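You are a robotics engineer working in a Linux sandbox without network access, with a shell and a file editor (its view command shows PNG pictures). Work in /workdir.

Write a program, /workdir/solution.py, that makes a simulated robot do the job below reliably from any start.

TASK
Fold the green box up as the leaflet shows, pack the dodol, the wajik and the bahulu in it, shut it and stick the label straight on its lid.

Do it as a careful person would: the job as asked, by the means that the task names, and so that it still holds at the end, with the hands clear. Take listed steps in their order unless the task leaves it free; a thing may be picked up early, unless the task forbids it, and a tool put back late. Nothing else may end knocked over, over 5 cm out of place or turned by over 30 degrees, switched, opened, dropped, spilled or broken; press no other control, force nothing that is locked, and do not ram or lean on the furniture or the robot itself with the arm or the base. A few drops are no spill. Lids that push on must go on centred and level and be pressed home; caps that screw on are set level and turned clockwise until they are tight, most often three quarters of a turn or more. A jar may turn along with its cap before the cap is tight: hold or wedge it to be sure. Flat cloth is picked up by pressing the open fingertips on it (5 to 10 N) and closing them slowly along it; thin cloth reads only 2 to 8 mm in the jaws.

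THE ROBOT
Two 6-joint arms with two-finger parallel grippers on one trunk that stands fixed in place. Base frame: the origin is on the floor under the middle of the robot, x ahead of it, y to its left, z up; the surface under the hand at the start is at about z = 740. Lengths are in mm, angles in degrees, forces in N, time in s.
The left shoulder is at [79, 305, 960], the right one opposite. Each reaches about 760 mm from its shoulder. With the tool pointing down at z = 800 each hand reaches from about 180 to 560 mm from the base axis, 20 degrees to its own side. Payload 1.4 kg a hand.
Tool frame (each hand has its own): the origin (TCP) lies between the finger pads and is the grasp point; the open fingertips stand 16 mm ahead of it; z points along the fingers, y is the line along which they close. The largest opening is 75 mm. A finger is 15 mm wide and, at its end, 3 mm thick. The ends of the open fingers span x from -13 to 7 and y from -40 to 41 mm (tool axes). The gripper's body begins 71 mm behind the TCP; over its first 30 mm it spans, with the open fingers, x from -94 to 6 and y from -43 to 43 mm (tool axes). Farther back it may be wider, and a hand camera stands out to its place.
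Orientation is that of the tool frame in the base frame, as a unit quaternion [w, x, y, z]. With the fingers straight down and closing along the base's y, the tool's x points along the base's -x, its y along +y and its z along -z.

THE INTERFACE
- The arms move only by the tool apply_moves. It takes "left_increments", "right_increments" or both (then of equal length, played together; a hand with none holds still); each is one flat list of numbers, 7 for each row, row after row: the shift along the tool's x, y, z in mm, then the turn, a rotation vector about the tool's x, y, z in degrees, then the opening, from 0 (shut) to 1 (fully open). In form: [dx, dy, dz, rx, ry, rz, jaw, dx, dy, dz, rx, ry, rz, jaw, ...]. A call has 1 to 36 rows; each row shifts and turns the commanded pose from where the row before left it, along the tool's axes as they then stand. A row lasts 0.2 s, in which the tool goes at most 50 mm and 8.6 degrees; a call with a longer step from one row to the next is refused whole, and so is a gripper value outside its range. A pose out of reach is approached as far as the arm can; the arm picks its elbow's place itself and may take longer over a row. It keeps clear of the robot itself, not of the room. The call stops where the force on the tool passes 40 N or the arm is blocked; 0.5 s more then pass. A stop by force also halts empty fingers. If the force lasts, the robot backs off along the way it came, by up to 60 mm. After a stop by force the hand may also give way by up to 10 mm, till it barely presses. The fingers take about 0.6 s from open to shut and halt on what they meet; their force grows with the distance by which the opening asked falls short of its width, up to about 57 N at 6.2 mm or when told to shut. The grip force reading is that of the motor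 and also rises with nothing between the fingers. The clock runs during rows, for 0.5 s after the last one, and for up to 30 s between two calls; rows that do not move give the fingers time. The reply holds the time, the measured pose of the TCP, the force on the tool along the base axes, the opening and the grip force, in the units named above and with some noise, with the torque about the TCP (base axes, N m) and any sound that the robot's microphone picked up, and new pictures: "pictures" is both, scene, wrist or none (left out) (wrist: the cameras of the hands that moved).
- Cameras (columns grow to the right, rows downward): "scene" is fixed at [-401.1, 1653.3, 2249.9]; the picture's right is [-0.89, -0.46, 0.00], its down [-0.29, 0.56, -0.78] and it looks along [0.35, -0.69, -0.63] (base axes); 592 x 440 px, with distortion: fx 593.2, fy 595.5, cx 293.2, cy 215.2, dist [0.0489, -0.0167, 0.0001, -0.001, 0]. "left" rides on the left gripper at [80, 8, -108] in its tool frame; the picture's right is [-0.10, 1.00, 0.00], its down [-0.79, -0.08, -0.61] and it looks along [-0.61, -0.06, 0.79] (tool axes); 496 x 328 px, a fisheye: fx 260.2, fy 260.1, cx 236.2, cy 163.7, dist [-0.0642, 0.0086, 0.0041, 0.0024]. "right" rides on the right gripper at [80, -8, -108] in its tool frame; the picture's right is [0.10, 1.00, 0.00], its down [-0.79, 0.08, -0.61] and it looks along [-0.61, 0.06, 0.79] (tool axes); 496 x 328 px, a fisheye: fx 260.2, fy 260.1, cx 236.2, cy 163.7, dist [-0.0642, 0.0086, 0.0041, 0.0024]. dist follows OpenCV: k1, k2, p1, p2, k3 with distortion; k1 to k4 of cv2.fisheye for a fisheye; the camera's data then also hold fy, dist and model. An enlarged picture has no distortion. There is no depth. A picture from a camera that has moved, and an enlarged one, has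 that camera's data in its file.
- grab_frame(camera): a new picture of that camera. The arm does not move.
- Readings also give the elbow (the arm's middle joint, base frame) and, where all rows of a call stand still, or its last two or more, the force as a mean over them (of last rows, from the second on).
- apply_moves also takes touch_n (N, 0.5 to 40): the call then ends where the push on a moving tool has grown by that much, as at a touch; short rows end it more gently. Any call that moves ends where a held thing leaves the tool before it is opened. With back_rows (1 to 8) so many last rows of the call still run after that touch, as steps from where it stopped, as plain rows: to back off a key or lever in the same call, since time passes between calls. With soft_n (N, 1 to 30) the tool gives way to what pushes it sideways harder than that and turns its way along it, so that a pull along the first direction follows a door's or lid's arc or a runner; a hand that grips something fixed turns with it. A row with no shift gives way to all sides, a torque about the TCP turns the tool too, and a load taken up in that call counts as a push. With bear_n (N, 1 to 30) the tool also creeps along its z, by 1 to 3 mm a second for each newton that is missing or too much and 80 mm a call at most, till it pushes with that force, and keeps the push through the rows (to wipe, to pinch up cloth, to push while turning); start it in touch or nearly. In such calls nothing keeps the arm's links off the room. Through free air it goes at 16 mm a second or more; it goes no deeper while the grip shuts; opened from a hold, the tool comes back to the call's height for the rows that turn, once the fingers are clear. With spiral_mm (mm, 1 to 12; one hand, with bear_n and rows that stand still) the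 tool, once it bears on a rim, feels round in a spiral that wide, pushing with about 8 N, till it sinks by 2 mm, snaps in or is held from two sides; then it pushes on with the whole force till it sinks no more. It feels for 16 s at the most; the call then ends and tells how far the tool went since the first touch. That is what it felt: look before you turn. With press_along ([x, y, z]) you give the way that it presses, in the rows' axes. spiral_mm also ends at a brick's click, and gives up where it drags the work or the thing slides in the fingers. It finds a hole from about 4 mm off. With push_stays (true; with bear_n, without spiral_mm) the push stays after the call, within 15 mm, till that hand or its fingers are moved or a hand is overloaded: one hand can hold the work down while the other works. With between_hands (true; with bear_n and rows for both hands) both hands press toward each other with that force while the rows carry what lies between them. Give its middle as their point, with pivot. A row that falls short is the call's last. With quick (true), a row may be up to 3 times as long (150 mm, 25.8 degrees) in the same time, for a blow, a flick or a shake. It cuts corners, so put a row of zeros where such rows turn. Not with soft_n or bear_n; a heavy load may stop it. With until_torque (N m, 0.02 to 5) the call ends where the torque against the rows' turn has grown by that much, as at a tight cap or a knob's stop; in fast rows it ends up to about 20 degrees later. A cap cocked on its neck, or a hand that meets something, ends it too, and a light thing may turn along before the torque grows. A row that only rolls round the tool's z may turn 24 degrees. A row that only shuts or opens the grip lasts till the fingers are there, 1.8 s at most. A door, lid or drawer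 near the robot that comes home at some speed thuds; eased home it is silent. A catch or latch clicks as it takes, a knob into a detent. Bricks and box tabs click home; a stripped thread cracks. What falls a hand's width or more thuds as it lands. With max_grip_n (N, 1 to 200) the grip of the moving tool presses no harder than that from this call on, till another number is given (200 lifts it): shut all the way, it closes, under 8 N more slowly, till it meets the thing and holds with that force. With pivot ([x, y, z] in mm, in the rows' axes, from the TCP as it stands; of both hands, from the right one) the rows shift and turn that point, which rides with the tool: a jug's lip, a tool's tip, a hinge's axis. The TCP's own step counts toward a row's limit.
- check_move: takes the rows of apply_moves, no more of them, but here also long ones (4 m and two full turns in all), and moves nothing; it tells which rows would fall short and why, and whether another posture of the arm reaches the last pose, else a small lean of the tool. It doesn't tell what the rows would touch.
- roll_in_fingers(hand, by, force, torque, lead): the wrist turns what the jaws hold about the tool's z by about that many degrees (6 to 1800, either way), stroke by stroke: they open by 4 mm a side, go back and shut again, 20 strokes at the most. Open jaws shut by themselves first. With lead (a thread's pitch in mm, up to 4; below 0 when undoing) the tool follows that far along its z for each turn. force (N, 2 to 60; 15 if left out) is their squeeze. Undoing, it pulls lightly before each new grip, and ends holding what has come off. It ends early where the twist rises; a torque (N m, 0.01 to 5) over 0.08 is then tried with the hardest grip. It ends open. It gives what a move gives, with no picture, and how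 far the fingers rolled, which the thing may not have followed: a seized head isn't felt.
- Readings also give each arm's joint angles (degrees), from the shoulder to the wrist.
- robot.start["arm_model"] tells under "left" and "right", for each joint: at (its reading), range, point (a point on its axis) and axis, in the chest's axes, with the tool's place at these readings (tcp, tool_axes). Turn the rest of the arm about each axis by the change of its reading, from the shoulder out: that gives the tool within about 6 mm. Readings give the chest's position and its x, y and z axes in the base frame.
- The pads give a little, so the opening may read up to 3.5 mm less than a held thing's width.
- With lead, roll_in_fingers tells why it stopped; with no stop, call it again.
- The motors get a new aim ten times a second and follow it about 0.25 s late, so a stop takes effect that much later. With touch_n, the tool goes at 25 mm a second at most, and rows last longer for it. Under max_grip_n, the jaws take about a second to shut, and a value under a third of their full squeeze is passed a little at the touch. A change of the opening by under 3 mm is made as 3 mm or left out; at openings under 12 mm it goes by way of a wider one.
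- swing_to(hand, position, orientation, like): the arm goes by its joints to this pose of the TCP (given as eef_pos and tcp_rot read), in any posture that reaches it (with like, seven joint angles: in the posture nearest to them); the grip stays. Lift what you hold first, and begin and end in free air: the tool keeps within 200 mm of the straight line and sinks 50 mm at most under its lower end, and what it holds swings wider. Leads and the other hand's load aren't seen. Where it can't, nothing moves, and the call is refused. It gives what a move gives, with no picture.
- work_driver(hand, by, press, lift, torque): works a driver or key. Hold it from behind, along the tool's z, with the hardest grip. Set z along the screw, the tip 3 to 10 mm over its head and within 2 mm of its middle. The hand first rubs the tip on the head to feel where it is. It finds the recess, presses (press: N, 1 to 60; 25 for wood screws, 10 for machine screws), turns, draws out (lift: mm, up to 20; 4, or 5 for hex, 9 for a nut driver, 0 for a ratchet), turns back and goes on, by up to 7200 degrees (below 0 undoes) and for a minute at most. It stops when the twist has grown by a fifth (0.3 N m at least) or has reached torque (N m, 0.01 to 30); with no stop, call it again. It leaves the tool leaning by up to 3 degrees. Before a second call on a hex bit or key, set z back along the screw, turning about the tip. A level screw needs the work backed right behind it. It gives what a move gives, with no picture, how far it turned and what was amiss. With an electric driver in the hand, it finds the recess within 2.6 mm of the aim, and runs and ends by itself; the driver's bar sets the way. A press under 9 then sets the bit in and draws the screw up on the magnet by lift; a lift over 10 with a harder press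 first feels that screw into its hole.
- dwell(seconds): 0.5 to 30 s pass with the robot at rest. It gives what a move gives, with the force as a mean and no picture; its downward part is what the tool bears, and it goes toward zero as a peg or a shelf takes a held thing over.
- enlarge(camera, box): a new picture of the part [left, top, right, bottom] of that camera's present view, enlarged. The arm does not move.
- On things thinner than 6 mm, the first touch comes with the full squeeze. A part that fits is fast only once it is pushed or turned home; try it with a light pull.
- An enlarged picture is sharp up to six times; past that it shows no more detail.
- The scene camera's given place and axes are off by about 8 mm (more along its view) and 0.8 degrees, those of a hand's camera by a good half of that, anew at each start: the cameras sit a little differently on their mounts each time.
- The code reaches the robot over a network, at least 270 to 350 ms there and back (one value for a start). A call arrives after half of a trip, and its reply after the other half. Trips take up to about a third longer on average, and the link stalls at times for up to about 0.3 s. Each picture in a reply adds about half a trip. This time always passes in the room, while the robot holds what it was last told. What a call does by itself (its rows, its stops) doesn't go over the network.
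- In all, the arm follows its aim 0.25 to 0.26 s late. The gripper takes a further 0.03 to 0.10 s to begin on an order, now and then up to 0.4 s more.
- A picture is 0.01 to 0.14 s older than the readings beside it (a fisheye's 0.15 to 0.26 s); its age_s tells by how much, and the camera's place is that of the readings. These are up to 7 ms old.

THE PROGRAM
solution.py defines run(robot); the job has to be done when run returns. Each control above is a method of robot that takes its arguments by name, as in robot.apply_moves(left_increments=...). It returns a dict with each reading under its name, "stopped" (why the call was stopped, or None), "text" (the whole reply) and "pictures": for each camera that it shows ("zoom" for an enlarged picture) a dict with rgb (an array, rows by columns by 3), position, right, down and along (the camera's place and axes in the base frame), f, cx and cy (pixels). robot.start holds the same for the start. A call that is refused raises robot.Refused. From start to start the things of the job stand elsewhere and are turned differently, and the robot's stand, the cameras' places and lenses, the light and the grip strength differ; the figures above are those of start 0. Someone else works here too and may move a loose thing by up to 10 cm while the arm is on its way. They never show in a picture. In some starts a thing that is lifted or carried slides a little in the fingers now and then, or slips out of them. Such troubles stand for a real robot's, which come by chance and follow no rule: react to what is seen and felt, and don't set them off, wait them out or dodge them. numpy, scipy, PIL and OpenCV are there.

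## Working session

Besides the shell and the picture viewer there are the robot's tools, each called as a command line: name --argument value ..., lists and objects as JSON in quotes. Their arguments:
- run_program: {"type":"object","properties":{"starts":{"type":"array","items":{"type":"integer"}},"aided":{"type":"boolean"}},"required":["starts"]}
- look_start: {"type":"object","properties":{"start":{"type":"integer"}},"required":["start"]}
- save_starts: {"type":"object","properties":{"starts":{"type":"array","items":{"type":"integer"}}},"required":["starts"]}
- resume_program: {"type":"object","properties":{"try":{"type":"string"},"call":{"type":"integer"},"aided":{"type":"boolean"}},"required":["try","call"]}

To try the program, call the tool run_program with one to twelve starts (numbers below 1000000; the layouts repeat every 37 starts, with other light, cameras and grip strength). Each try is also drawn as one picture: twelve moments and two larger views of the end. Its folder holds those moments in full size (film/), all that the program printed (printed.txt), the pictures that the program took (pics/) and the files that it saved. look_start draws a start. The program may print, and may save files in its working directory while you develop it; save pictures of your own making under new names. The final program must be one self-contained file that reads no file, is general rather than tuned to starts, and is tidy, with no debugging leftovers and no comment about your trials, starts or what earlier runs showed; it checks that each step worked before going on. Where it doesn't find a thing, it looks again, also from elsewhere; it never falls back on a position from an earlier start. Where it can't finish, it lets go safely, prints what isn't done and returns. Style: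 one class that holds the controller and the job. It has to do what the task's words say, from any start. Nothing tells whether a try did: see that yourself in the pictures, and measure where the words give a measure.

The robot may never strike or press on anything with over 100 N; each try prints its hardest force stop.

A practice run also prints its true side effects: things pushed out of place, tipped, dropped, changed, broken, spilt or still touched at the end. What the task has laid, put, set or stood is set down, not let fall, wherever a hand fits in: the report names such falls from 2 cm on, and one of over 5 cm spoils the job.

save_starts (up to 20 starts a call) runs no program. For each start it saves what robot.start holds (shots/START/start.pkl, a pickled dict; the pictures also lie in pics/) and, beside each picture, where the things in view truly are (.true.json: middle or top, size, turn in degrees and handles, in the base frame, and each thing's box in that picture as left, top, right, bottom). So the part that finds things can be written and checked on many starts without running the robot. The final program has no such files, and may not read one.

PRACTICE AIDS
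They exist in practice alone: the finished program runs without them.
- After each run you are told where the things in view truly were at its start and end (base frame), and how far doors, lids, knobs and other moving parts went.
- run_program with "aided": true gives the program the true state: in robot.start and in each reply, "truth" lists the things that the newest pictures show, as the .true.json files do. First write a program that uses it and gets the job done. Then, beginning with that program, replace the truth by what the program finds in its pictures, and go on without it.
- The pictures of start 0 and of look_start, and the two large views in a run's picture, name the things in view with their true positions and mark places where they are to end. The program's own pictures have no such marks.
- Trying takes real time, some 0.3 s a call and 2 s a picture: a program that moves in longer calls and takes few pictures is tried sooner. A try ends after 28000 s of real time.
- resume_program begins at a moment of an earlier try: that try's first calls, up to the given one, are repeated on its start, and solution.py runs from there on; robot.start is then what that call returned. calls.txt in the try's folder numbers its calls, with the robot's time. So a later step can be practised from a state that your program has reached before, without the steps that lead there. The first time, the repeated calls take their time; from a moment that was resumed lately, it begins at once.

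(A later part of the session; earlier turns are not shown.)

View /workdir/v/m.png

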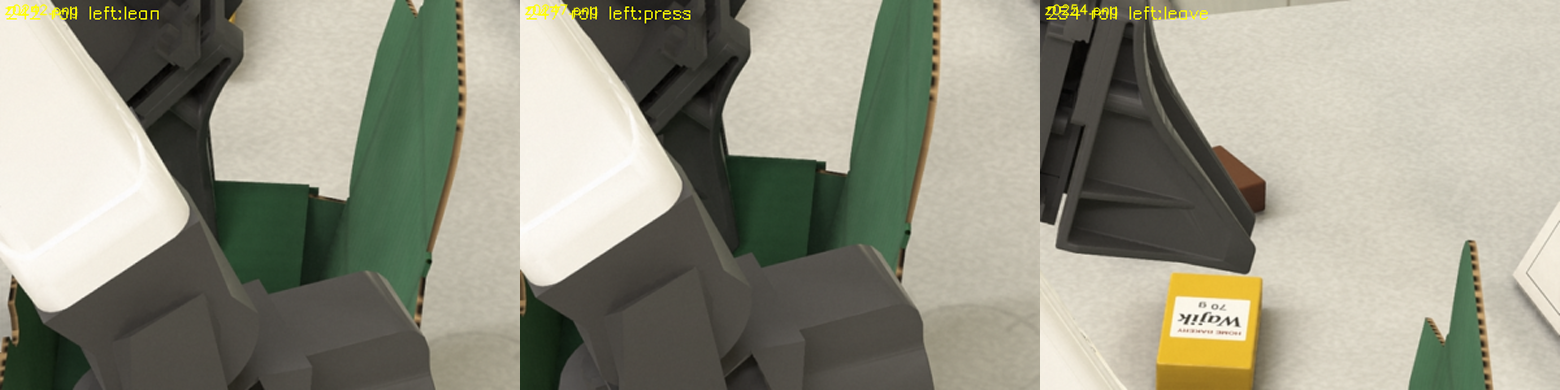

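```bash
cd /workdir
cat > ex/x7.py <<'E'
SNAP = 'nothing'
def clicks(s): return vars(s.robot).get('clicks', 0)
class Done(Exception): pass
def brief(s, tag, h):
    a = s.arms[h]; B = s.job.place; M = inv(B) @ s.where(h); t = s.robot.truth['green box']
    lag = (a.told @ shift(0, 0, -TIP))[:3, 3] - np.array(s.reply[h + '_eef_pos'])
    say(f"[{s.robot.n}] {tag} tip{M[:3, 3]} z{M[:3, 2] * 100} lag {norm(lag):.0f} F{s.reply[h + '_wrist_force'] @ B[:3, :3]} w{s.width(h)} g{s.reply[h + '_gripper_force']:.0f} B{t['centre'][0]:.0f},{t['centre'][1]:.0f},{t['yaw']:.0f}",
        *[f'{short(n)}={s.now(n):.1f}' for n in ('front', 'back', 'left outer', 'left top', 'left inner')])
    if clicks(s): raise Done
def track(s):
    now = true_pose_of(s, 'green box'); s.job.place = now @ inv(s.then) @ s.place0
def go(s, h, ways, tag, **o):
    try: s.move({h: ways}, 14, **o)
    except Snag as e: say('SNAG', str(e)[:120]); brief(s, tag, h); return False
    brief(s, tag, h); return True
def pal(s, up, jaw, force, low=52, y=-32, share=.28, **more):
    B = s.job.place
    goal = placed(aimed(-Z * cos(low) + Y * sin(low), -Y), -X * 95 + y * Y + Z * (WALL + 5 + up), PALM)
    return to(B @ goal, jaw=jaw, at=PALM, force=B[:3, :3] @ (share * Y - Z) * force, **more)
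def rolled(s, job):
    s.begin(job); s.job = job; s.place0, s.then = job.place, true_pose_of(s, 'green box'); s.hold(job); h = job.hand
    s.robot.grab_frame(camera='scene'); track(s)
    Packer.play(s, job, 'over', max_grip_n=200); brief(s, 'over', h)
    job.step.phases['down'] = job.step.phases['down'][:-1]
    Packer.play(s, job, 'down'); brief(s, 'down', h); track(s)
    return h
def _roll(s, job):
    global LONGEST_LAG
    h = rolled(s, job)
    go(s, h, [pal(s, 14, 24, 0, 40, -22, rows=3), pal(s, 8, 24, 0, rows=3)], 'lean'); track(s)
    go(s, h, [pal(s, 0, 24, 4, rows=2), pal(s, 0, 24, 10, rows=3)], 'touch'); track(s)
    go(s, h, [pal(s, 0, 0, 12, rows=8)], 'shut', max_grip_n=15); track(s)
    go(s, h, [pal(s, 0, 13, 14, rows=4)], 'open', max_grip_n=200)
    LONGEST_LAG = 300
    for f in range(16, 40, 2):
        track(s)
        if not go(s, h, [pal(s, 0, 13, f, share=.4, rows=3)], f'f{f}'): break
        if f >= 18: s.wait(4); brief(s, ' held', h)
    LONGEST_LAG = 98
    for step, quick in ((50, 0), (70, 1), (90, 1)):
        track(s); go(s, h, [pal(s, 22, 13, 0, rows=6)], 'up')
        a = s.arms[h]; top = a.told; q = s.motor_angles(h, pal(s, 0, 13, 0)['goal'])[0]
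        push = s.torques(a, q, pal(s, 0, 13, 12)['force'], PALM); end = s.chain(a, q + push * (SOFTNESS + GIVE))[0]
        d = six(shift(0, 0, TIP) @ inv(top) @ end @ shift(0, 0, -TIP)); n = int(np.ceil(max(norm(d[3:]) / step, norm(d[:3]) / (8.5 + 16 * quick))))
        parts = motion(d * np.arange(n + 1)[:, None] / n); say('  tap', d, n)
        if quick:
            m = step / norm(d[3:]); parts = motion(d * np.array([0, min(m, .999), 1])[:, None])
        rows = [[*e[3:], *e[:3], 13 / 75] for e in six(inv(parts[:-1]) @ parts[1:])]
        s.reply = s.robot.apply_moves(**{h + '_increments': np.ravel(rows).tolist()}, **({'quick': True} if quick else {}))
        a.told = s.read_pose(h) if s.reply['stopped'] else end
        brief(s, f'tap{step}', h); s.resync(h)
def _try(s, job):
    try: _roll(s, job)
    except Done: say('CLICKED')
    h = job.hand; s.robot.clicks = 0
    go(s, h, [pal(s, 4, 30, 0, rows=5), pal(s, 75, 30, 0)], 'leave', max_grip_n=200); s.end(job)
Dev.roll = _try
def run(robot):
    p = resumed(robot, '/workdir/runs/028_start13/ck19_call234.pkl')
    try:
        for _ in range(3):
            job = p.arrange(p.roll_step('left'), p.box)
            if job: break
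        p.roll(job)
    except Exception: say(traceback.format_exc())
E
./mk.sh x7; timeout 300 python3 smoke.py runs/028_start13/ck19_call234.pkl 1800
```

```text
front=76.9 back=78.4 lo=49.7 lt=0.5 li=53.7
[265] f36 tip[-165.   -83.7 -117.6] z[-17.2  44.6 -87.8] lag 15 F[-0.3 -0.7 -0.7] w13.0 g0 B464,-62,-103 front=76.9 back=78.4 lo=49.7 lt=0.5 li=53.7
[266]  held tip[-165.   -83.7 -117.6] z[-17.2  44.6 -87.8] lag 15 F[-0.3 -0.7 -0.7] w13.0 g0 B464,-62,-103 front=76.9 back=78.4 lo=49.7 lt=0.5 li=53.7
[267] f38 tip[-168.6  -90.7 -122.3] z[-18.1  42.6 -88.6] lag 15 F[-0.3 -0.7 -0.7] w13.0 g0 B464,-62,-103 front=76.9 back=78.4 lo=49.7 lt=0.5 li=53.7
[268]  held tip[-168.6  -90.7 -122.3] z[-18.1  42.6 -88.6] lag 15 F[-0.3 -0.7 -0.7] w13.0 g0 B464,-62,-103 front=76.9 back=78.4 lo=49.7 lt=0.5 li=53.7
[269] up tip[-99.4  32.   33.3] z[ -1.8  77.2 -63.5] lag 16 F[-0.3 -0.7 -0.7] w13.0 g0 B464,-62,-103 front=76.9 back=78.4 lo=49.7 lt=0.5 li=53.7
  tap [-2.3  9.9  2.4 86.9 20.3 16.7] 2
[270] tap50 tip[-121.7   -9.6  -46.1] z[ -6.5  65.2 -75.5] lag 16 F[-0.3 -0.7 -0.7] w13.0 g0 B464,-62,-103 front=76.9 back=78.4 lo=49.7 lt=0.5 li=53.7
[271] up tip[-94.1  40.   40.7] z[ -0.5  79.1 -61.2] lag 17 F[-0.3 -0.7 -0.7] w13.0 g0 B464,-62,-103 front=76.9 back=78.4 lo=49.7 lt=0.5 li=53.7
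  tap [-3.2 11.7  4.  97.  28.1 11.9] 2
[272] tap70 tip[-121.7   -9.6  -46.1] z[ -6.5  65.2 -75.5] lag 16 F[-0.3 -0.7 -0.7] w13.0 g0 B464,-62,-103 front=76.9 back=78.4 lo=49.7 lt=0.5 li=53.7
[273] up tip[-94.1  40.   40.7] z[ -0.5  79.1 -61.2] lag 17 F[-0.3 -0.7 -0.7] w13.0 g0 B464,-62,-103 front=76.9 back=78.4 lo=49.7 lt=0.5 li=53.7
  tap [-3.2 11.7  4.  97.  28.1 11.9] 2
[274] tap90 tip[-121.7   -9.6  -46.1] z[ -6.5  65.2 -75.5] lag 16 F[-0.3 -0.7 -0.7] w13.0 g0 B464,-62,-103 front=76.9 back=78.4 lo=49.7 lt=0.5 li=53.7
[275] leave tip[-95.4  36.7  90.5] z[ -1.1  77.8 -62.8] lag 16 F[-0.3 -0.7 -0.7] w30.0 g0 B464,-62,-103 front=76.9 back=78.4 lo=49.7 lt=0.5 li=53.7
```

resume_program --try "028_start13" --call 234 --aided true

```text
start 13: the program ran to its end; ended at 877 s after 37 calls; force stops 0; side effects: raya box left side is still touched; raya box left inner is still touched; picture: runs/030_start13/film.png
truly, at the start (base frame, mm): green box middle [419.0, 20.0, 741.0], turned 156.0 degrees; dodol middle [578.0, 381.0, 749.0], turned 107.0 degrees; green box inside top [417.0, 17.0, 743.0], turned 156.0 degrees; wajik middle [562.0, 247.0, 749.0], turned 161.0 degrees; bahulu middle [400.0, 222.0, 749.0], turned 97.0 degrees; label middle [435.0, -444.0, 815.0], turned -57.0 degrees; green box lid middle [351.0, -135.0, 741.0], turned to -0.0 degrees (shut 90.0, open 0.0); green box right lid wing middle [250.0, -91.0, 741.0], turned to 0.0 degrees (shut 90.0, open 0.0); green box back wall middle [384.0, -58.0, 741.0], turned to -0.0 degrees (shut 90.0, open 0.0); green box tuck flap middle [319.0, -209.0, 741.0], turned to -0.0 degrees (shut 90.0, open 0.0); green box right back ear middle [276.0, -9.0, 741.0], turned to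 0.0 degrees (shut 90.0, open 0.0); green box right front ear middle [344.0, 145.0, 741.0], turned to -0.0 degrees (shut 90.0, open 0.0); green box left lid wing middle [452.0, -179.0, 741.0], turned to 0.0 degrees (shut 90.0, open 0.0); green box front wall middle [453.0, 98.0, 741.0], turned to 0.0 degrees (shut 90.0, open 0.0); green box left back ear middle [494.0, -104.0, 741.0], turned to 0.0 degrees (shut 90.0, open 0.0); green box right outer wall middle [300.0, 72.0, 741.0], turned to -0.0 degrees (shut 90.0, open 0.0)
truly, at the end (base frame, mm): green box middle [475.0, -58.0, 751.0], turned -100.0 degrees; dodol middle [578.0, 381.0, 749.0], turned 107.0 degrees; green box inside top [479.0, -59.0, 753.0], turned -100.0 degrees; wajik middle [562.0, 247.0, 749.0], turned 161.0 degrees; bahulu middle [400.0, 222.0, 749.0], turned 97.0 degrees; label middle [435.0, -444.0, 815.0], turned -57.0 degrees; green box left wall top middle [491.0, 36.0, 825.0], turned to 45.4 degrees (shut 90.0, open 0.0); green box left inner wall middle [486.0, 11.0, 806.0], turned to 88.1 degrees (shut 90.0, open 0.0); green box left back ear middle [524.0, 27.0, 793.0], turned to 88.5 degrees (shut 90.0, open 0.0); green box left outer wall middle [491.0, 39.0, 791.0], turned to 85.5 degrees (shut 90.0, open 0.0); green box right front ear middle [422.0, -154.0, 775.0], turned to 75.5 degrees (shut 90.0, open 0.0); green box right outer wall middle [453.0, -186.0, 742.0], turned to 4.0 degrees (shut 90.0, open 0.0); green box right wall top middle [447.0, -220.0, 742.0], turned to 0.6 degrees (shut 90.0, open 0.0); green box right back ear middle [493.0, -169.0, 775.0], turned to 67.8 degrees (shut 90.0, open 0.0); green box left front ear middle [456.0, 39.0, 793.0], turned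 to 88.5 degrees (shut 90.0, open 0.0); green box right inner wall middle [442.0, -251.0, 755.0], turned to 25.8 degrees (shut 90.0, open 0.0)
truly, parts that move: green box lid turns from 90 (shut) to 0 (open) degrees: -0 at the start, -0 to -0 on the way, -0 at the end; green box right lid wing turns from 90 (shut) to 0 (open) degrees: 0 at the start, 0 to 1.2 on the way, 1.2 at the end; green box back wall turns from 90 (shut) to 0 (open) degrees: -0 at the start, -0 to -0 on the way, -0 at the end; green box tuck flap turns from 90 (shut) to 0 (open) degrees: -0 at the start, -0 to -0 on the way, -0 at the end; green box right back ear turns from 90 (shut) to 0 (open) degrees: 0 at the start, 0 to 67.9 on the way, 67.8 at the end; green box right front ear turns from 90 (shut) to 0 (open) degrees: -0 at the start, -0 to 75.6 on the way, 75.5 at the end; green box left lid wing turns from 90 (shut) to 0 (open) degrees: 0 at the start, 0 to 0.6 on the way, 0.6 at the end; green box front wall turns from 90 (shut) to 0 (open) degrees: 0 at the start, 0 to 0 on the way, 0 at the end
```

```bash
cd /workdir; cut -c1-230 runs/030_start13/out.txt
```

```text
=== roll left by left t=778.2 cost -73 along [ 3.7  5.  -7.8] box [ 464.7  -57.1 -102.2] 
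  look left [236] hits 210 0.81 misfit 1 place [ 464.5  -57.3 -102.1]  lbe=75(95)~1.0 0.1s
[240] over tip[-96.2  19.1  50.4] z[ 34.9  48.5 -80.2] lag 17 F[-0.9 -0.9  2.2] w66.2 g0 B464,-62,-103 front=76.9 back=78.4 lo=79.8 lt=9.0 li=105.1
[241] down tip[-89.8  22.1  40.3] z[  0.1  49.6 -86.8] lag 26 F[-1.3 -2.1  8.5] w21.1 g15 B464,-62,-103 front=76.9 back=78.4 lo=90.3 lt=30.2 li=124.4
[242] lean tip[-90.1  32.5  32. ] z[  1.1  78.  -62.6] lag 7 F[-0.1 -3.   2.4] w24.6 g5 B465,-62,-103 front=76.9 back=78.4 lo=90.2 lt=35.0 li=122.4
   STOPPED stopped in row 5 (left hand): the held thing left the tool; the commanded pose is now the measured one
[244] touch tip[-90.   39.   27.2] z[  0.9  80.  -60. ] lag 68 F[ 0.2 -5.3 12. ] w23.4 g8 B469,-64,-103 front=76.9 back=78.4 lo=90.1 lt=37.9 li=122.3
[245] shut tip[-92.7  35.4  25.7] z[ -0.   79.  -61.3] lag 75 F[-1.6 -7.6 16.8] w19.6 g12 B469,-64,-103 front=76.9 back=78.4 lo=90.2 lt=43.1 li=122.2
[246] open tip[-94.6  35.7  24.9] z[ -0.7  78.9 -61.4] lag 85 F[-2.3 -7.9 17.8] w14.8 g24 B469,-64,-103 front=76.9 back=78.4 lo=90.4 lt=47.1 li=123.7
[247] f16 tip[-94.8  35.9  24.7] z[ -0.9  78.9 -61.5] lag 85 F[ -1.6 -11.   20. ] w14.1 g15 B470,-64,-103 front=76.9 back=78.4 lo=90.4 lt=49.0 li=122.9
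   STOPPED stopped in row 3 (left hand): the held thing left the tool; the commanded pose is now the measured one
[249] f18 tip[-94.2  38.3  24.7] z[ -0.4  79.3 -60.9] lag 96 F[-1.  -8.3 19. ] w12.0 g7 B474,-66,-103 front=76.9 back=78.4 lo=90.4 lt=53.0 li=121.8
[250]  held tip[-94.8  38.5  24.5] z[ -0.8  79.3 -61. ] lag 96 F[-0.  -8.1 20.4] w11.3 g4 B474,-66,-103 front=76.9 back=78.4 lo=90.4 lt=55.6 li=120.5
[251] f20 tip[-96.9  35.4  23.2] z[ -1.2  78.7 -61.7] lag 103 F[ -3.6 -12.6  24. ] w8.5 g34 B475,-67,-103 front=76.9 back=78.4 lo=90.4 lt=60.2 li=119.4
[252]  held tip[-95.4  35.9  23.2] z[ -1.1  78.7 -61.7] lag 104 F[ 1.5 -8.7 22.4] w12.9 g1 B475,-67,-103 front=76.9 back=78.4 lo=89.9 lt=61.8 li=113.6
[253] f22 tip[-96.1  34.8  22.2] z[ -1.3  78.5 -62. ] lag 112 F[ -0.1 -10.3  26.8] w12.9 g1 B475,-67,-103 front=76.9 back=78.4 lo=89.9 lt=64.2 li=111.7
[254]  held tip[-96.1  34.9  21.9] z[ -1.3  78.5 -62. ] lag 112 F[  1.5 -10.4  25.3] w12.7 g0 B475,-67,-103 front=76.9 back=78.4 lo=89.7 lt=67.9 li=108.3
[255] f24 tip[-96.3  35.2  21.6] z[ -1.4  78.2 -62.3] lag 122 F[  1.8 -10.8  27.2] w12.9 g0 B475,-67,-103 front=76.9 back=78.4 lo=89.6 lt=69.7 li=106.5
[256]  held tip[-96.3  35.3  21.6] z[ -1.4  78.2 -62.3] lag 122 F[ 0.3 -9.7 26.8] w12.9 g0 B475,-67,-103 front=76.9 back=78.4 lo=89.6 lt=69.8 li=106.5
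[257] f26 tip[-96.5  34.5  19.1] z[ -1.4  78.  -62.5] lag 129 F[  2.  -10.5  29. ] w12.9 g0 B475,-67,-103 front=76.9 back=78.4 lo=89.6 lt=69.8 li=106.5
[258]  held tip[-96.6  34.1  17.7] z[ -1.7  77.8 -62.7] lag 127 F[ 1.3 -9.4 26.7] w12.9 g1 B476,-67,-103 front=76.9 back=78.4 lo=89.6 lt=69.8 li=106.5
[259] f28 tip[-96.7  32.6  16.2] z[ -1.5  77.6 -63. ] lag 135 F[ 0.3 -9.4 29.4] w12.9 g1 B476,-67,-103 front=76.9 back=78.4 lo=89.6 lt=69.8 li=106.5
[260]  held tip[-96.7  32.7  16.2] z[ -1.5  77.6 -63. ] lag 135 F[  1.7 -10.2  29.9] w12.9 g0 B476,-67,-103 front=76.9 back=78.4 lo=89.6 lt=69.8 li=106.5
[261] f30 tip[-96.8  32.1  15.2] z[ -1.6  77.3 -63.4] lag 144 F[  0.6 -12.7  32.1] w12.9 g0 B476,-67,-103 front=76.9 back=78.4 lo=89.6 lt=69.8 li=106.5
[262]  held tip[-96.6  32.4  15.3] z[ -1.3  77.4 -63.3] lag 144 F[  0.9 -10.8  30.6] w12.9 g1 B476,-67,-103 front=76.9 back=78.4 lo=89.6 lt=69.9 li=106.5
   STOPPED stopped in row 3 (left hand): the arm was blocked (hand on something outside); the commanded pose is now the measured one
SNAG the arm stopped: stopped in row 3 (left hand): the arm was blocked (hand on something outside); the commanded pose is no
[263] f32 tip[-97.4  37.7  25. ] z[ -1.8  79.2 -61. ] lag 0 F[ 0.7 -0.3  1.9] w12.9 g1 B478,-67,-104 front=76.9 back=78.4 lo=89.7 lt=67.1 li=109.1
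[264] up tip[-97.6  29.9  26.4] z[ -0.3  76.  -65. ] lag 28 F[ 0.9  0.5 -1.7] w12.9 g1 B475,-66,-103 front=76.9 back=78.4 lo=89.8 lt=65.3 li=110.7
  tap [-3.  10.7  2.7 96.3 21.1 14.7] 2
[265] tap50 tip[-96.6  31.6  19.2] z[  0.3  76.9 -63.9] lag 67 F[-1.9 -4.5 16. ] w12.7 g1 B478,-68,-103 front=76.9 back=78.4 lo=89.7 lt=69.8 li=106.9
[266] up tip[-97.4  27.9  24.5] z[ -0.2  75.3 -65.8] lag 27 F[ 0.3  0.3 -1.4] w12.9 g1 B475,-65,-102 front=76.9 back=78.4 lo=89.8 lt=65.6 li=110.5
  tap [-2.5 10.3  3.5 91.2 23.9 17.1] 2
[267] tap70 tip[-98.7  31.7  19.2] z[  0.2  76.7 -64.1] lag 66 F[-1.3 -5.1 15.4] w12.9 g1 B478,-67,-102 front=76.9 back=78.4 lo=89.7 lt=70.0 li=106.6
[268] up tip[-97.2  28.3  24.3] z[  0.   75.6 -65.5] lag 22 F[ 1.2  2.6 -1.1] w12.9 g1 B475,-64,-101 front=76.9 back=78.4 lo=89.8 lt=65.9 li=110.1
  tap [-2.4  9.6  3.5 85.2 22.6 19. ] 2
[269] tap90 tip[-99.   29.8  18.5] z[ -0.1  76.2 -64.8] lag 64 F[-0.2 -5.9 17.7] w12.7 g0 B477,-65,-101 front=76.9 back=78.4 lo=89.7 lt=70.0 li=106.5
[270] leave tip[-95.8  27.6  74.6] z[ -0.2  74.7 -66.5] lag 33 F[-1.   0.6 -1.2] w30.0 g1 B475,-57,-100 front=76.9 back=78.4 lo=85.6 lt=45.4 li=88.5
```

```bash
cd /workdir
grep -l "blocked" runs/*/out.txt | head -20; for f in $(grep -l "blocked" runs/*/out.txt | head -12); do echo "## $f"; grep -B2 -m2 "STOPPED.*blocked" $f | cut -c1-260; done
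```

```text
runs/020_start157/out.txt
runs/024_start8/out.txt
runs/024_start9/out.txt
runs/026_start19/out.txt
runs/026_start2/out.txt
runs/026_start22/out.txt
runs/026_start23/out.txt
runs/026_start25/out.txt
runs/026_start4/out.txt
runs/026_start5/out.txt
runs/026_start9/out.txt
runs/029_start13/out.txt
runs/030_start13/out.txt
## runs/020_start157/out.txt
  look right [146] hits 162 0.93 misfit 6 place [363.9 -43.1 -93. ]   0.1s
[149] lever left back ear right (82, -1, -24) press 25 grip 12 t=451.1 | r tip[-123.5   88.2   10.6] err[ 0.   0.3 -3.1] F[-1.6 -0.3 -0.8] w74.6 B357,-32,741,-91,0 fw=94.9 lfe=-40.3 liw=18.0 lwt=-0.9
   STOPPED stopped in row 7 (right hand): the arm was blocked (hand on something outside); the commanded pose is now the measured one
## runs/024_start8/out.txt
=== push front by right t=457.4 cost -60 along [-2.4 -0.  -9.7] box [ 398.8  -30.5 -104.6] 
  look right [182] hits 173 0.91 misfit 3 place [ 398.8  -29.1 -104.7]   0.1s
   STOPPED stopped in row 6 (left hand): the arm was blocked (hand on something outside); the commanded pose is now the measured one
--
[230] near x1.00 t=595.2 | r tip[-106.6  182.     5.5] err[ 5.5  0.6 -4.7] F[2.2 0.2 1.6] w75.0 B357,65,742,-169,0 lbe=0.6 liw=51.8 llw=0.6 l=0.6 tf=25.4
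[233] press x1.00 t=600.4 | r tip[-113.3  180.     3.2] err[-3.2 -1.4  1.7] F[-1.7  1.  19.2] w65.5 B359,65,742,-169,0 lbe=0.6 liw=51.8 llw=0.6 tf=25.3
   STOPPED stopped in row 12 (right hand): the arm was blocked (hand on something outside); the commanded pose is now the measured one
## runs/024_start9/out.txt
  look left [163] hits 225 0.84 misfit 1 place [ 219.4   32.2 -102.5]  rt=13(0)~9.9 ri=20(37)~11.1 0.1s
[164] pinch x1.00 t=395.7 | l tip[-54.8 218.5   8.2] err[ -7.1  -3.5 -21.7] F[ 0.3  3.6 -0.1] w2.7 B210,39,742,-99,0 lbe=0.9 llw=0.7 lwt=6.3 l=1.7 rbe=0.6 rlw=0.7 tf=86.6
   STOPPED stopped in row 10 (left hand): the arm was blocked; the commanded pose is now the measured one
--
[181] near x1.00 t=434.6 | r tip[-109.8  178.9   10.4] err[ 2.9 -1.1  0.2] F[ 2.3 -0.2  2. ] w74.9 B252,22,742,-131,0 lbe=1.2 liw=44.2 llw=0.7 lwt=6.2 l=7.1 rlw=0.7 tf=77.5
[184] press x1.00 t=439.7 | r tip[-115.9  178.1    2.7] err[-5.1 -1.9  1.3] F[-2.1 -0.2 18.1] w65.8 B254,20,753,-130,5 lbe=1.2 liw=44.2 llw=0.7 lwt=6.2 l=5.8 rlw=0.7 tf=77.3
   STOPPED stopped in row 12 (right hand): the arm was blocked (hand on something outside); the commanded pose is now the measured one
## runs/026_start19/out.txt
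[400] down t=1151.9 | r tip[ 50.6 226.5  19.6] err[ 0.2  7.  -4. ] F[-0.2  3.2  1.7] w2.0 | l tip[19.1  3.8  0.8] err[  4.1 -14.2  -2.2] F[ 0.8 -2.5 23. ] w44.8 B443,47,741,-142,0 bw=1.6 fw=82.9 l=-2.2 rbe=0.7 rfe=-1.0 rlw=91.6 tf=78.9
[402] over t=1154.7 | r tip[ 52.5 214.4  26.9] err[ 2.1 61.  -0.3] F[-2.3 14.   0.8] w2.2 | l tip[17.8 -0.1  0.9] err[  2.8 -18.1  -2.1] F[ 1.3 -5.5 25.8] w44.5 B443,52,741,-144,0 bw=3.5 fw=82.9 l=-2.2 rbe=0.7 rfe=-1.0 rlw=91.6 tf=86.9
   STOPPED stopped in row 2 (right hand): the arm was blocked; the commanded pose is now the measured one
## runs/026_start2/out.txt
[118] near t=298.7 | r tip[ 48.3 247.6   8.2] err[ 0.6 -0.3 -2.6] F[ 0.5 -1.6 -0.4] w74.7 B300,-154,742,-86,0
[121] press t=303.7 | r tip[ 48.9 250.6   2.1] err[1.2 4.6 0.1] F[-1.2  4.1 19.1] w66.1 B300,-154,742,-86,0
   STOPPED stopped in row 13 (right hand): the arm was blocked (hand on something outside); the commanded pose is now the measured one
--
[130] near t=327.4 | r tip[ 48.9 237.4   7.3] err[-1.3 -9.  -3.1] F[-0.9  2.1  8.8] w74.2 B298,-154,745,-86,0 l=-1.8 tf=1.9
[133] press t=332.5 | r tip[ 48.5 244.6   3.4] err[-1.7  0.2  1.7] F[ 0.5 -1.9 20.4] w65.8 B302,-154,744,-87,0 l=-1.9 tf=1.6
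   STOPPED stopped in row 12 (right hand): the arm was blocked; the commanded pose is now the measured one
## runs/026_start22/out.txt
[94] near t=213.7 | r tip[ -4.2 244.8   5.7] err[ 2.3 -4.1 -4.8] F[ 0.2 -1.4  0.1] w74.9 B315,-173,742,-87,0 liw=54.3 low=0.7 lwt=1.3
[97] press t=218.7 | r tip[ -2.9 252.7   1.2] err[ 3.7  5.8 -0.6] F[-0.8  3.7 18.3] w65.6 B317,-173,742,-87,0 liw=54.2 low=0.6 lwt=1.3
   STOPPED stopped in row 13 (right hand): the arm was blocked (hand on something outside); the commanded pose is now the measured one
--
[482] down t=1176.6 | r tip[ -9.5 218.2  30.4] err[-1.7  9.6  4.4] F[-0.6  5.8  0.3] w1.9 | l tip[-133.7  -22.8    3.6] err[ 1.3 -4.8  0.6] F[-2.5 -2.8 19.1] w44.8 B390,-42,741,-101,0 bw=6.3 lbe=0.7 lfe=-1.0 liw=51.2 llw=89.3 l=-2.0 rlw=84.6 tf=101.9
[484] over t=1179.4 | r tip[ -8.5 200.2  71.3] err[-1.  57.7 41.5] F[ 1.4 11.1  3.7] w2.2 | l tip[-133.6  -23.2    3.6] err[ 1.4 -5.2  0.6] F[-2.6 -3.3 20.2] w44.8 B389,-42,741,-102,0 bw=21.1 lbe=0.7 lfe=-1.0 liw=51.2 llw=89.3 rlw=84.6 tf=97.5
   STOPPED stopped in row 1 (right hand): the arm was blocked; the commanded pose is now the measured one
## runs/026_start23/out.txt
[260] near t=645.0 | l tip[113.2 188.5  10.8] err[0.3 1.4 0.5] F[ 2.   0.2 -0.2] w74.6 B356,49,742,-39,0 llw=89.8 l=3.2 rbe=1.2 rfe=-1.1 riw=53.4 rlw=1.2 rwt=1.0 tf=84.1
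[263] press t=649.8 | l tip[117.5 186.5   1. ] err[ 6.7 -0.5 -0.5] F[ 4.  -0.2 18.1] w66.0 B358,47,746,-39,2 llw=89.7 l=2.2 rbe=1.2 rfe=-1.1 riw=53.4 rlw=1.2 rwt=1.0 tf=84.1
   STOPPED stopped in row 12 (left hand): the arm was blocked; the commanded pose is now the measured one
--
[361] down t=895.9 | l tip[ 22.9 219.4  30. ] err[-3.3  8.  -0.3] F[3.1 3.9 1.5] w2.0 | r tip[111.7 -20.4   5.6] err[-3.3  3.7  4.1] F[-0.9 -1.7 18.4] w70.3 B343,-10,742,-13,0 fw=83.8 llw=89.2 l=2.8 rbe=1.0 rfe=0.6 riw=52.1 rlw=89.4 tf=86.7
[363] over t=898.5 | l tip[ 11.6 192.2  31.7] err[-14.8  46.8  -2.9] F[-3.6 11.   1.3] w2.0 | r tip[113.9 -33.5   5.7] err[-1.1 -9.4  4.2] F[ 2.7 -3.5 17.9] w70.3 B340,-33,745,-9,2 fw=83.4 llw=89.2 l=4.2 rbe=1.6 rfe=0.6 riw=52.1 rlw=89.4 row=1.8 tf=95.4
   STOPPED stopped in row 2 (left hand): the arm was blocked; the commanded pose is now the measured one
## runs/026_start25/out.txt
[154] near t=353.5 | r tip[-111.6  181.     8.9] err[ 0.7  1.1 -0.8] F[-1.6  0.6  0.8] w75.0 B401,-57,742,-174,0 lfe=-1.1 liw=53.0 tf=4.1
[157] press t=358.4 | r tip[-114.8  179.7   -1.4] err[-4.4 -0.2 -2.3] F[-4.1 -0.1 15.9] w65.6 B401,-57,742,-174,0 lfe=-1.1 liw=53.0 tf=4.1
   STOPPED stopped in row 12 (right hand): the arm was blocked; the commanded pose is now the measured one
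--
[456] down t=1177.4 | r tip[ 23.1 223.9  29.4] err[-0.8  7.7 -1.4] F[2.8 7.  1.8] w2.1 | l tip[ 19.7 -10.7   3.8] err[4.7 7.3 0.8] F[ 2.2 -0.2 15. ] w0.0 B447,56,741,157,0 bw=1.4 fw=83.2 llw=87.3 l=-2.2 rfe=-1.1 rlw=90.4 tf=81.6
[458] over t=1180.1 | r tip[ 24.8 206.1  29.6] err[ 0.9 56.  -4.8] F[ 0.3 14.   4.8] w2.2 | l tip[ 18.7 -17.2   3.7] err[3.7 0.8 0.7] F[ 1.7 -3.5 17.9] w0.0 B452,65,741,156,0 bw=1.4 fw=83.1 llw=87.3 l=-2.2 rfe=-1.1 rlw=90.4 tf=92.8
   STOPPED stopped in row 2 (right hand): the arm was blocked; the commanded pose is now the measured one
## runs/026_start4/out.txt
[144] near t=334.5 | r tip[ 35.4 254.4  26. ] err[-5.9  6.  15.2] F[0.7 0.5 0.8] w75.0 B333,-84,742,-112,0 rlw=15.4
[147] press t=339.4 | r tip[ 38.8 252.3   4.3] err[-2.5  5.8  2.3] F[-0.4  0.1 14.6] w65.8 B336,-86,742,-112,0 rlw=15.4
   STOPPED stopped in row 13 (right hand): the arm was blocked (hand on something outside); the commanded pose is now the measured one
--
[177] near t=415.8 | r tip[-50.1 255.7  23.8] err[-1.4  8.2 13.9] F[ 0.3 -0.5  0.1] w75.0 B271,-175,742,-79,0 lfe=-1.1 liw=51.8 lwt=1.2 rlw=11.2 tf=11.0
[180] press t=420.6 | r tip[-48.5 251.4   4.1] err[0.2 5.9 3. ] F[-0.   2.5 15.5] w65.8 B274,-175,742,-79,0 lfe=-1.1 liw=51.8 lwt=1.2 rlw=11.2 tf=11.0
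   STOPPED stopped in row 12 (right hand): the arm was blocked; the commanded pose is now the measured one
## runs/026_start5/out.txt
[334] down t=898.1 | l tip[-47.7 225.8  26.5] err[-1.5  8.5 -3.9] F[-0.9  5.   0.8] w2.1 | r tip[-111.1   18.5    5.9] err[6.7 5.3 5.7] F[ 0.8 -1.2 15.7] w69.5 B565,15,742,47,0 bw=1.3 fw=81.4 lbe=0.8 lfe=-1.0 liw=38.2 llw=90.3 lwt=0.6 l=-2.1 tf=80.9
[336] over t=900.9 | l tip[-46.8 217.3  26. ] err[-0.5 66.  -8.1] F[ 0.4 13.7  8. ] w2.1 | r tip[-111.2   18.4    5.9] err[6.6 5.2 5.8] F[ 0.9 -3.  17.8] w69.5 B566,14,742,47,0 bw=1.3 fw=81.4 lbe=0.8 lfe=-1.0 liw=38.2 llw=90.3 lwt=0.6 l=-2.1 tf=93.6
   STOPPED stopped in row 3 (left hand): the arm was blocked; the commanded pose is now the measured one
## runs/026_start9/out.txt
[85] near t=199.4 | r tip[ 41.8 246.8  11.3] err[ 0.8 -1.5  0.1] F[ 0.   1.4 -0.2] w75.0 B258,-27,742,-79,0 liw=54.1 low=0.6 lwt=1.3
[88] press t=204.5 | r tip[ 39.6 249.1   2.4] err[-1.3  2.7 -0. ] F[-0.7  1.6 17. ] w66.2 B261,-27,742,-79,0 liw=54.0 lwt=1.2
   STOPPED stopped in row 13 (right hand): the arm was blocked (hand on something outside); the commanded pose is now the measured one
--
[98] near t=230.6 | r tip[ 43.8 240.3   6.5] err[ 1.1 -7.5 -4.6] F[-0.1  1.4  8.7] w74.2 B259,-27,743,-79,1 liw=53.9 lwt=1.2 l=-1.7 tf=1.2
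[101] press t=235.8 | r tip[ 41.  248.4   1.7] err[-1.7  2.6 -0.6] F[-0.1 -1.  20.6] w65.9 B264,-31,743,-78,1 liw=53.9 lwt=1.2 l=-1.7 tf=1.1
   STOPPED stopped in row 12 (right hand): the arm was blocked; the commanded pose is now the measured one
## runs/029_start13/out.txt
[248] held t=820.6 | l tip[-92.9  44.1  22.8] err[ 2.6 10.   5.7] F[-0.2 -0.1 16.8] w13.9 g0 B481,-67,741,-108,0 lbe=89.5 lfe=89.5 liw=114.8 low=90.0 lwt=60.3 rbe=67.9 rfe=75.6 riw=25.9 rwt=0.6
[249] light t=823.8 | l tip[-93.4  44.   22.3] err[2.1 9.8 5.2] F[-1.6 -3.1 19.2] w10.2 g6 B481,-67,741,-108,0 lbe=89.9 lfe=89.9 liw=117.7 low=90.3 lwt=62.0 rbe=67.9 rfe=75.6 riw=25.9 rwt=0.6
   STOPPED stopped in row 18 (left hand): the arm was blocked; the commanded pose is now the measured one
```

```bash
cd /workdir; grep -n "adrift" src/*.py | cut -c1-170; cat > /tmp/p2.py <<'E'
from ed import edit
edit('10_arm.py',
("""                a = self.arms[h]
                a.told, a.adrift = (self.read_pose(h), False) if self.reply["stopped"] else (a.told, True)
""",
"""                a = self.arms[h]
                a.adrift = a.push.any() or not self.reply["stopped"]
                if self.reply["stopped"]:
                    a.told = self.chain(a, self.solve(a, self.read_pose(h))[0] + GIVE * a.push * 0.7)[0]
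"""))
E
PYTHONPATH=. python3 /tmp/p2.py
python3 - <<'E'
s=open('/workdir/ex/x7.py').read()
a=s.index("    go(s, h, [pal(s, 0, 0, 12, rows=8)], 'shut'"); b=s.index("def _try")
s=s[:a]+'''    LONGEST_LAG = 300
    go(s, h, [pal(s, 0, 0, 14, rows=6)], 'shut', max_grip_n=30); track(s)
    go(s, h, [pal(s, 0, 0, 14, rows=4)], 'light', max_grip_n=5); track(s)
    go(s, h, [pal(s, 0, 0, 24, share=.35, rows=8), to(rows=10)], 'f24'); track(s)
    s.wait(6); brief(s, ' held', h)
    go(s, h, [pal(s, 0, 0, 28, share=.35, rows=3), to(rows=10)], 'f28'); track(s)
    s.wait(6); brief(s, ' held', h)
    for g in (2, 12, 2):
        go(s, h, [to(rows=8)], f'g{g}', max_grip_n=g)
    go(s, h, [to(jaw=14, rows=6)], 'open', max_grip_n=200); s.wait(4); brief(s, ' held', h)
    go(s, h, [to(jaw=0, rows=10)], 'g5', max_grip_n=5); s.wait(4); brief(s, ' held', h)
    go(s, h, [to(jaw=9, rows=10)], 'w9', max_grip_n=200); s.wait(4); brief(s, ' held', h)
    go(s, h, [pal(s, 0, 9, 31, share=.35, rows=3)], 'f31'); s.wait(4); brief(s, ' held', h)
'''+s[b:]
s=s.replace("    h = job.hand; s.robot.clicks = 0\n","    h = job.hand; s.robot.clicks = 0; s.wait(2); brief(s, 'after', h)\n")
s=s.replace("pal(s, 75, 30, 0)], 'leave', max_grip_n=200); s.end(job)","pal(s, 90, 30, 0)], 'leave', max_grip_n=200); s.end(job); s.robot.grab_frame(camera='scene'); s.wait(3); brief(s, 'end', h)")
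open('/workdir/ex/x7.py','w').write(s)
E
./mk.sh x7; timeout 300 python3 smoke.py runs/028_start13/ck19_call234.pkl 400
```

```text
src/10_arm.py:39:        a.told, a.adrift = self.read_pose(h), False
src/10_arm.py:142:            a.told, a.adrift = told, False
src/10_arm.py:229:                a.told, a.adrift = (self.read_pose(h), False) if self.reply["stopped"] else (a.told, True)
src/15_room.py:146:        if a.adrift:
4  47.2 -86.8] lag 15 F[-0.3 -0.7 -0.7] w9.0 g0 B464,-62,-103 front=76.9 back=78.4 lo=49.7 lt=0.5 li=53.7
[262] leave tip[-96.8  37.  105.7] z[ -1.5  77.9 -62.7] lag 16 F[-0.3 -0.7 -0.7] w30.0 g0 B464,-62,-103 front=76.9 back=78.4 lo=49.7 lt=0.5 li=53.7
[265] end tip[-96.8  37.  105.7] z[ -1.5  77.9 -62.7] lag 16 F[-0.3 -0.7 -0.7] w30.0 g0 B464,-62,-103 front=76.9 back=78.4 lo=49.7 lt=0.5 li=53.7
```

resume_program --try "028_start13" --call 234 --aided true

```text
start 13: the program ran to its end; ended at 877 s after 31 calls; force stops 0; side effects: none; picture: runs/031_start13/film.png
truly, at the start (base frame, mm): green box middle [419.0, 20.0, 741.0], turned 156.0 degrees; dodol middle [578.0, 381.0, 749.0], turned 107.0 degrees; green box inside top [417.0, 17.0, 743.0], turned 156.0 degrees; wajik middle [562.0, 247.0, 749.0], turned 161.0 degrees; bahulu middle [400.0, 222.0, 749.0], turned 97.0 degrees; label middle [435.0, -444.0, 815.0], turned -57.0 degrees; green box lid middle [351.0, -135.0, 741.0], turned to -0.0 degrees (shut 90.0, open 0.0); green box right lid wing middle [250.0, -91.0, 741.0], turned to 0.0 degrees (shut 90.0, open 0.0); green box back wall middle [384.0, -58.0, 741.0], turned to -0.0 degrees (shut 90.0, open 0.0); green box tuck flap middle [319.0, -209.0, 741.0], turned to -0.0 degrees (shut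 90.0, open 0.0); green box right back ear middle [276.0, -9.0, 741.0], turned to 0.0 degrees (shut 90.0, open 0.0); green box right front ear middle [344.0, 145.0, 741.0], turned to -0.0 degrees (shut 90.0, open 0.0); green box left lid wing middle [452.0, -179.0, 741.0], turned to 0.0 degrees (shut 90.0, open 0.0); green box front wall middle [453.0, 98.0, 741.0], turned to 0.0 degrees (shut 90.0, open 0.0); green box left back ear middle [494.0, -104.0, 741.0], turned to 0.0 degrees (shut 90.0, open 0.0); green box right outer wall middle [300.0, 72.0, 741.0], turned to -0.0 degrees (shut 90.0, open 0.0)
truly, at the end (base frame, mm): green box middle [486.0, -66.0, 742.0], turned -110.0 degrees; dodol middle [578.0, 381.0, 749.0], turned 107.0 degrees; green box inside top [490.0, -67.0, 743.0], turned -110.0 degrees; wajik middle [562.0, 247.0, 749.0], turned 161.0 degrees; bahulu middle [400.0, 222.0, 749.0], turned 97.0 degrees; label middle [435.0, -444.0, 815.0], turned -57.0 degrees; green box right front ear middle [418.0, -148.0, 775.0], turned to 75.6 degrees (shut 90.0, open 0.0); green box right outer wall middle [442.0, -188.0, 741.0], turned to -0.0 degrees (shut 90.0, open 0.0); green box left lid wing middle [590.0, 14.0, 856.0], turned to 0.6 degrees (shut 90.0, open 0.0); green box left inner wall middle [524.0, 37.0, 807.0], turned to 71.6 degrees (shut 90.0, open 0.0); green box right back ear middle [485.0, -176.0, 774.0], turned to 67.9 degrees (shut 90.0, open 0.0); green box right wall top middle [430.0, -220.0, 742.0], turned to 0.6 degrees (shut 90.0, open 0.0); green box right inner wall middle [419.0, -249.0, 755.0], turned to 25.9 degrees (shut 90.0, open 0.0); green box left wall top middle [534.0, 65.0, 793.0], turned to 39.3 degrees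 (shut 90.0, open 0.0); green box left outer wall middle [527.0, 46.0, 766.0], turned to 50.0 degrees (shut 90.0, open 0.0); green box left front ear middle [487.0, 40.0, 775.0], turned to 79.6 degrees (shut 90.0, open 0.0)
truly, parts that move: green box lid turns from 90 (shut) to 0 (open) degrees: -0 at the start, -0 to -0 on the way, -0 at the end; green box right lid wing turns from 90 (shut) to 0 (open) degrees: 0 at the start, 0 to 1.2 on the way, 1.2 at the end; green box back wall turns from 90 (shut) to 0 (open) degrees: -0 at the start, -0 to -0 on the way, -0 at the end; green box tuck flap turns from 90 (shut) to 0 (open) degrees: -0 at the start, -0 to -0 on the way, -0 at the end; green box right back ear turns from 90 (shut) to 0 (open) degrees: 0 at the start, 0 to 67.9 on the way, 67.9 at the end; green box right front ear turns from 90 (shut) to 0 (open) degrees: -0 at the start, -0 to 75.6 on the way, 75.6 at the end; green box left lid wing turns from 90 (shut) to 0 (open) degrees: 0 at the start, 0 to 0.6 on the way, 0.6 at the end; green box front wall turns from 90 (shut) to 0 (open) degrees: 0 at the start, 0 to 0 on the way, 0 at the end
```

```bash
cd /workdir; cut -c1-230 runs/031_start13/out.txt
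```

```text
=== roll left by left t=778.2 cost -73 along [ 3.7  5.  -7.8] box [ 464.7  -57.1 -102.2] 
  look left [236] hits 216 0.85 misfit 0 place [ 464.6  -56.9 -102.1]  lbe=75(95)~1.0 0.2s
[240] over tip[-95.9  19.4  50.9] z[ 34.6  49.2 -79.9] lag 18 F[-0.4  0.2  1.4] w66.2 g0 B464,-62,-103 front=76.9 back=78.4 lo=89.7 lt=8.6 li=100.9
[241] down tip[-89.6  22.6  43. ] z[ -0.   49.6 -86.8] lag 28 F[-0.7 -2.3  8.5] w21.1 g13 B464,-62,-103 front=76.9 back=78.4 lo=90.4 lt=26.6 li=125.1
[242] lean tip[-89.5  37.7  40.5] z[  1.1  79.5 -60.6] lag 7 F[-0.8 -3.   6.3] w23.1 g8 B470,-63,-105 front=76.9 back=78.4 lo=90.3 lt=29.8 li=123.9
[243] touch tip[-89.8  44.9  35.4] z[  0.4  80.8 -58.9] lag 73 F[-0.2 -5.9 13.8] w23.0 g7 B479,-65,-108 front=76.9 back=78.4 lo=90.2 lt=33.8 li=123.0
[244] shut tip[-92.9  40.3  29.6] z[ -0.7  79.9 -60.1] lag 95 F[ -3.4 -10.   18.9] w16.9 g24 B484,-66,-109 front=76.9 back=78.4 lo=90.3 lt=43.0 li=123.6
[245] light tip[-90.7  37.9  25.5] z[  0.3  79.2 -61. ] lag 93 F[-1.1 -9.6 16.7] w22.3 g8 B485,-66,-110 front=76.9 back=78.4 lo=90.0 lt=41.6 li=120.5
[246] f24 tip[-90.9  36.3  23.2] z[ -1.   78.5 -62. ] lag 138 F[ 2.  -9.8 26.9] w21.6 g4 B485,-66,-110 front=76.9 back=78.4 lo=90.0 lt=44.2 li=119.6
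[247]  held tip[-92.6  36.4  22.6] z[ -1.2  78.2 -62.4] lag 137 F[  0.9 -10.3  26.7] w17.9 g5 B485,-66,-110 front=76.9 back=78.4 lo=90.2 lt=47.1 li=120.9
[248] f28 tip[-94.8  34.3  16.7] z[ -2.   77.2 -63.6] lag 152 F[  1.9 -11.1  28.4] w13.0 g5 B485,-66,-110 front=76.9 back=78.4 lo=90.4 lt=52.4 li=121.6
[249]  held tip[-96.3  34.3  16.2] z[ -2.6  77.3 -63.4] lag 151 F[ 1.6 -8.4 27.8] w9.8 g4 B485,-66,-110 front=76.9 back=78.4 lo=90.4 lt=58.3 li=120.1
[250] g2 tip[-96.4  34.3  16.1] z[ -2.6  77.3 -63.4] lag 151 F[ 1.4 -8.6 27.5] w9.7 g2 B485,-66,-110 front=76.9 back=78.4 lo=90.4 lt=59.4 li=119.5
[251] g12 tip[-96.7  34.6  16.1] z[ -2.3  77.2 -63.6] lag 151 F[ 0.4 -9.9 29. ] w8.5 g30 B485,-66,-110 front=76.9 back=78.4 lo=90.4 lt=59.8 li=119.7
[252] g2 tip[-96.7  34.6  16.1] z[ -2.3  77.2 -63.6] lag 151 F[ 0.9 -9.2 28.3] w8.5 g30 B485,-66,-110 front=76.9 back=78.4 lo=90.4 lt=59.9 li=119.7
[253] open tip[-95.1  34.9  16.2] z[ -2.1  77.2 -63.5] lag 152 F[ 2.4 -8.  27.1] w13.6 g0 B485,-66,-110 front=76.9 back=78.4 lo=89.9 lt=61.0 li=113.6
[254]  held tip[-95.1  35.   16.1] z[ -1.9  77.4 -63.3] lag 152 F[ 2.3 -7.5 27.1] w13.6 g0 B486,-66,-110 front=76.9 back=78.4 lo=89.8 lt=62.8 li=112.0
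[255] g5 tip[-96.6  35.3  15.9] z[ -2.2  77.3 -63.4] lag 152 F[  0.7 -10.2  28.8] w8.7 g30 B486,-66,-110 front=76.9 back=78.4 lo=90.3 lt=64.5 li=115.3
[256]  held tip[-96.6  35.4  16. ] z[ -2.2  77.3 -63.4] lag 152 F[ 1.2 -9.3 28.5] w8.7 g30 B486,-66,-110 front=76.9 back=78.4 lo=90.3 lt=64.5 li=115.3
[257] w9 tip[-96.6  35.7  15.6] z[ -1.8  77.2 -63.5] lag 152 F[  1.8 -10.7  29.1] w8.5 g56 B486,-66,-110 front=76.9 back=78.4 lo=90.2 lt=67.2 li=112.7
[258]  held tip[-96.6  35.8  15.6] z[ -1.8  77.2 -63.5] lag 152 F[ 0.7 -8.3 28.5] w8.5 g56 B486,-66,-110 front=76.9 back=78.4 lo=90.2 lt=67.2 li=112.8
[259] f31 tip[-96.5  34.8  14.7] z[ -1.7  77.2 -63.5] lag 166 F[-0.6 -9.  30.1] w8.5 g55 B486,-66,-110 front=76.9 back=78.4 lo=90.2 lt=67.1 li=112.8
[260]  held tip[-96.6  34.9  14.6] z[ -1.7  77.2 -63.5] lag 166 F[-0.6 -9.4 31.6] w8.5 g56 B486,-66,-110 front=76.9 back=78.4 lo=90.2 lt=67.1 li=112.8
[261] after tip[-96.6  34.9  14.6] z[ -1.7  77.2 -63.5] lag 166 F[ 1.3 -9.3 30.4] w8.5 g56 B486,-66,-110 front=76.9 back=78.4 lo=90.2 lt=67.1 li=112.8
[262] leave tip[-93.7  35.8 105.1] z[ -0.   77.7 -63. ] lag 17 F[-0.3 -1.3 -0.8] w29.5 g0 B486,-66,-110 front=76.9 back=78.4 lo=50.1 lt=39.3 li=71.6
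[265] end tip[-93.5  36.3 106.5] z[  0.1  77.9 -62.7] lag 15 F[-0.1 -1.  -0.9] w29.5 g0 B486,-66,-110 front=76.9 back=78.4 lo=50.0 lt=39.3 li=71.6
```

```bash
cd /workdir
python3 - <<'E'
import pickle, cv2, numpy as np, glob, json
L=pickle.load(open('runs/028_start13/log.pkl','rb'))
for v in L['views']:
    h=v['h']; print(v['n'],h,v['reply'][h+'_grip_width'],end=' | ')
E
ls runs/028_start13/pics | grep -v json | tr '\n' ' '
```

```text
0 left 75.0 | 0 right 75.0 | 3 left 75.0 | 5 left 75.0 | 7 left 75.0 | 9 left 75.0 | 11 left 75.0 | 13 left 75.0 | 15 left 75.0 | 17 left 75.0 | 19 left 75.0 | 22 right 75.0 | 24 right 75.0 | 26 right 75.0 | 28 right 75.0 | 30 right 75.0 | 32 right 75.0 | 34 right 75.0 | 36 right 75.0 | 38 right 75.0 | 42 right 75.0 | 50 right 74.9 | 52 right 74.9 | 60 right 74.6 | 62 left 75.0 | 70 left 75.0 | 72 left 75.0 | 80 left 74.9 | 83 left 44.0 | 92 left 75.0 | 94 left 39.1 | 99 left 75.0 | 101 left 75.0 | 109 left 74.6 | 111 right 42.6 | 119 right 33.7 | 122 left 40.0 | 127 left 74.5 | 129 left 74.5 | 131 right 0.0 | 140 right 0.0 | 142 left 39.1 | 147 left 75.0 | 149 left 0.0 | 159 left 75.0 | 162 left 0.0 | 172 left 74.9 | 174 left 0.0 | 184 left 74.8 | 186 right 0.0 | 195 right 0.0 | 198 right 0.0 | 207 right 0.0 | 209 right 74.8 | 211 left 42.7 | 217 left 34.4 | 219 left 74.3 | 222 left 48.4 | 234 left 34.2 | 236 left 66.1 | 258 left 75.0 | 260 left 65.9 | 278 left 74.9 | 000_left.png 000_right.png 000_scene.png 004_left.png 006_left.png 009_left.png 012_left.png 014_left.png 017_left.png 019_left.png 022_left.png 024_left.png 028_right.png 031_right.png 034_right.png 036_right.png 039_right.png 041_right.png 044_right.png 047_right.png 049_right.png 052_right.png 055_right.png 066_right.png 069_right.png 080_right.png 082_left.png 093_left.png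 095_left.png 105_left.png 108_left.png 119_left.png 121_left.png 127_left.png 129_left.png 139_left.png 141_right.png 151_right.png 155_left.png 160_left.png 162_left.png 165_right.png 175_right.png 178_left.png 183_left.png 186_left.png 197_left.png 201_left.png 212_left.png 214_left.png 225_left.png 227_right.png 237_right.png 240_right.png 250_right.png 252_right.png 254_left.png 261_left.png 263_left.png 266_left.png 272_zoom.png 277_zoom.png 279_left.png 281_left.png 285_zoom.png 288_zoom.png 290_zoom.png 301_zoom.png 304_left.png 306_left.png 311_zoom.png 313_zoom.png 315_zoom.png 325_left.png 
```

```bash
cd /workdir; python3 - <<'E'
import cv2, numpy as np
ims=[cv2.resize(cv2.convertScaleAbs(cv2.imread(f'runs/028_start13/pics/{n}.png')[170:,90:400],alpha=2.2),None,fx=2.4,fy=2.4,interpolation=cv2.INTER_CUBIC) for n in ('004_left','186_left')]
z=[cv2.convertScaleAbs(cv2.resize(cv2.imread(f'runs/028_start13/pics/{n}_zoom.png'),(372,279)),alpha=1.6) for n in (272,277,285,290)]
cv2.imwrite('v/m.png',np.vstack([np.hstack(ims),np.hstack(z)]))
E
```

```text
(no output)
```

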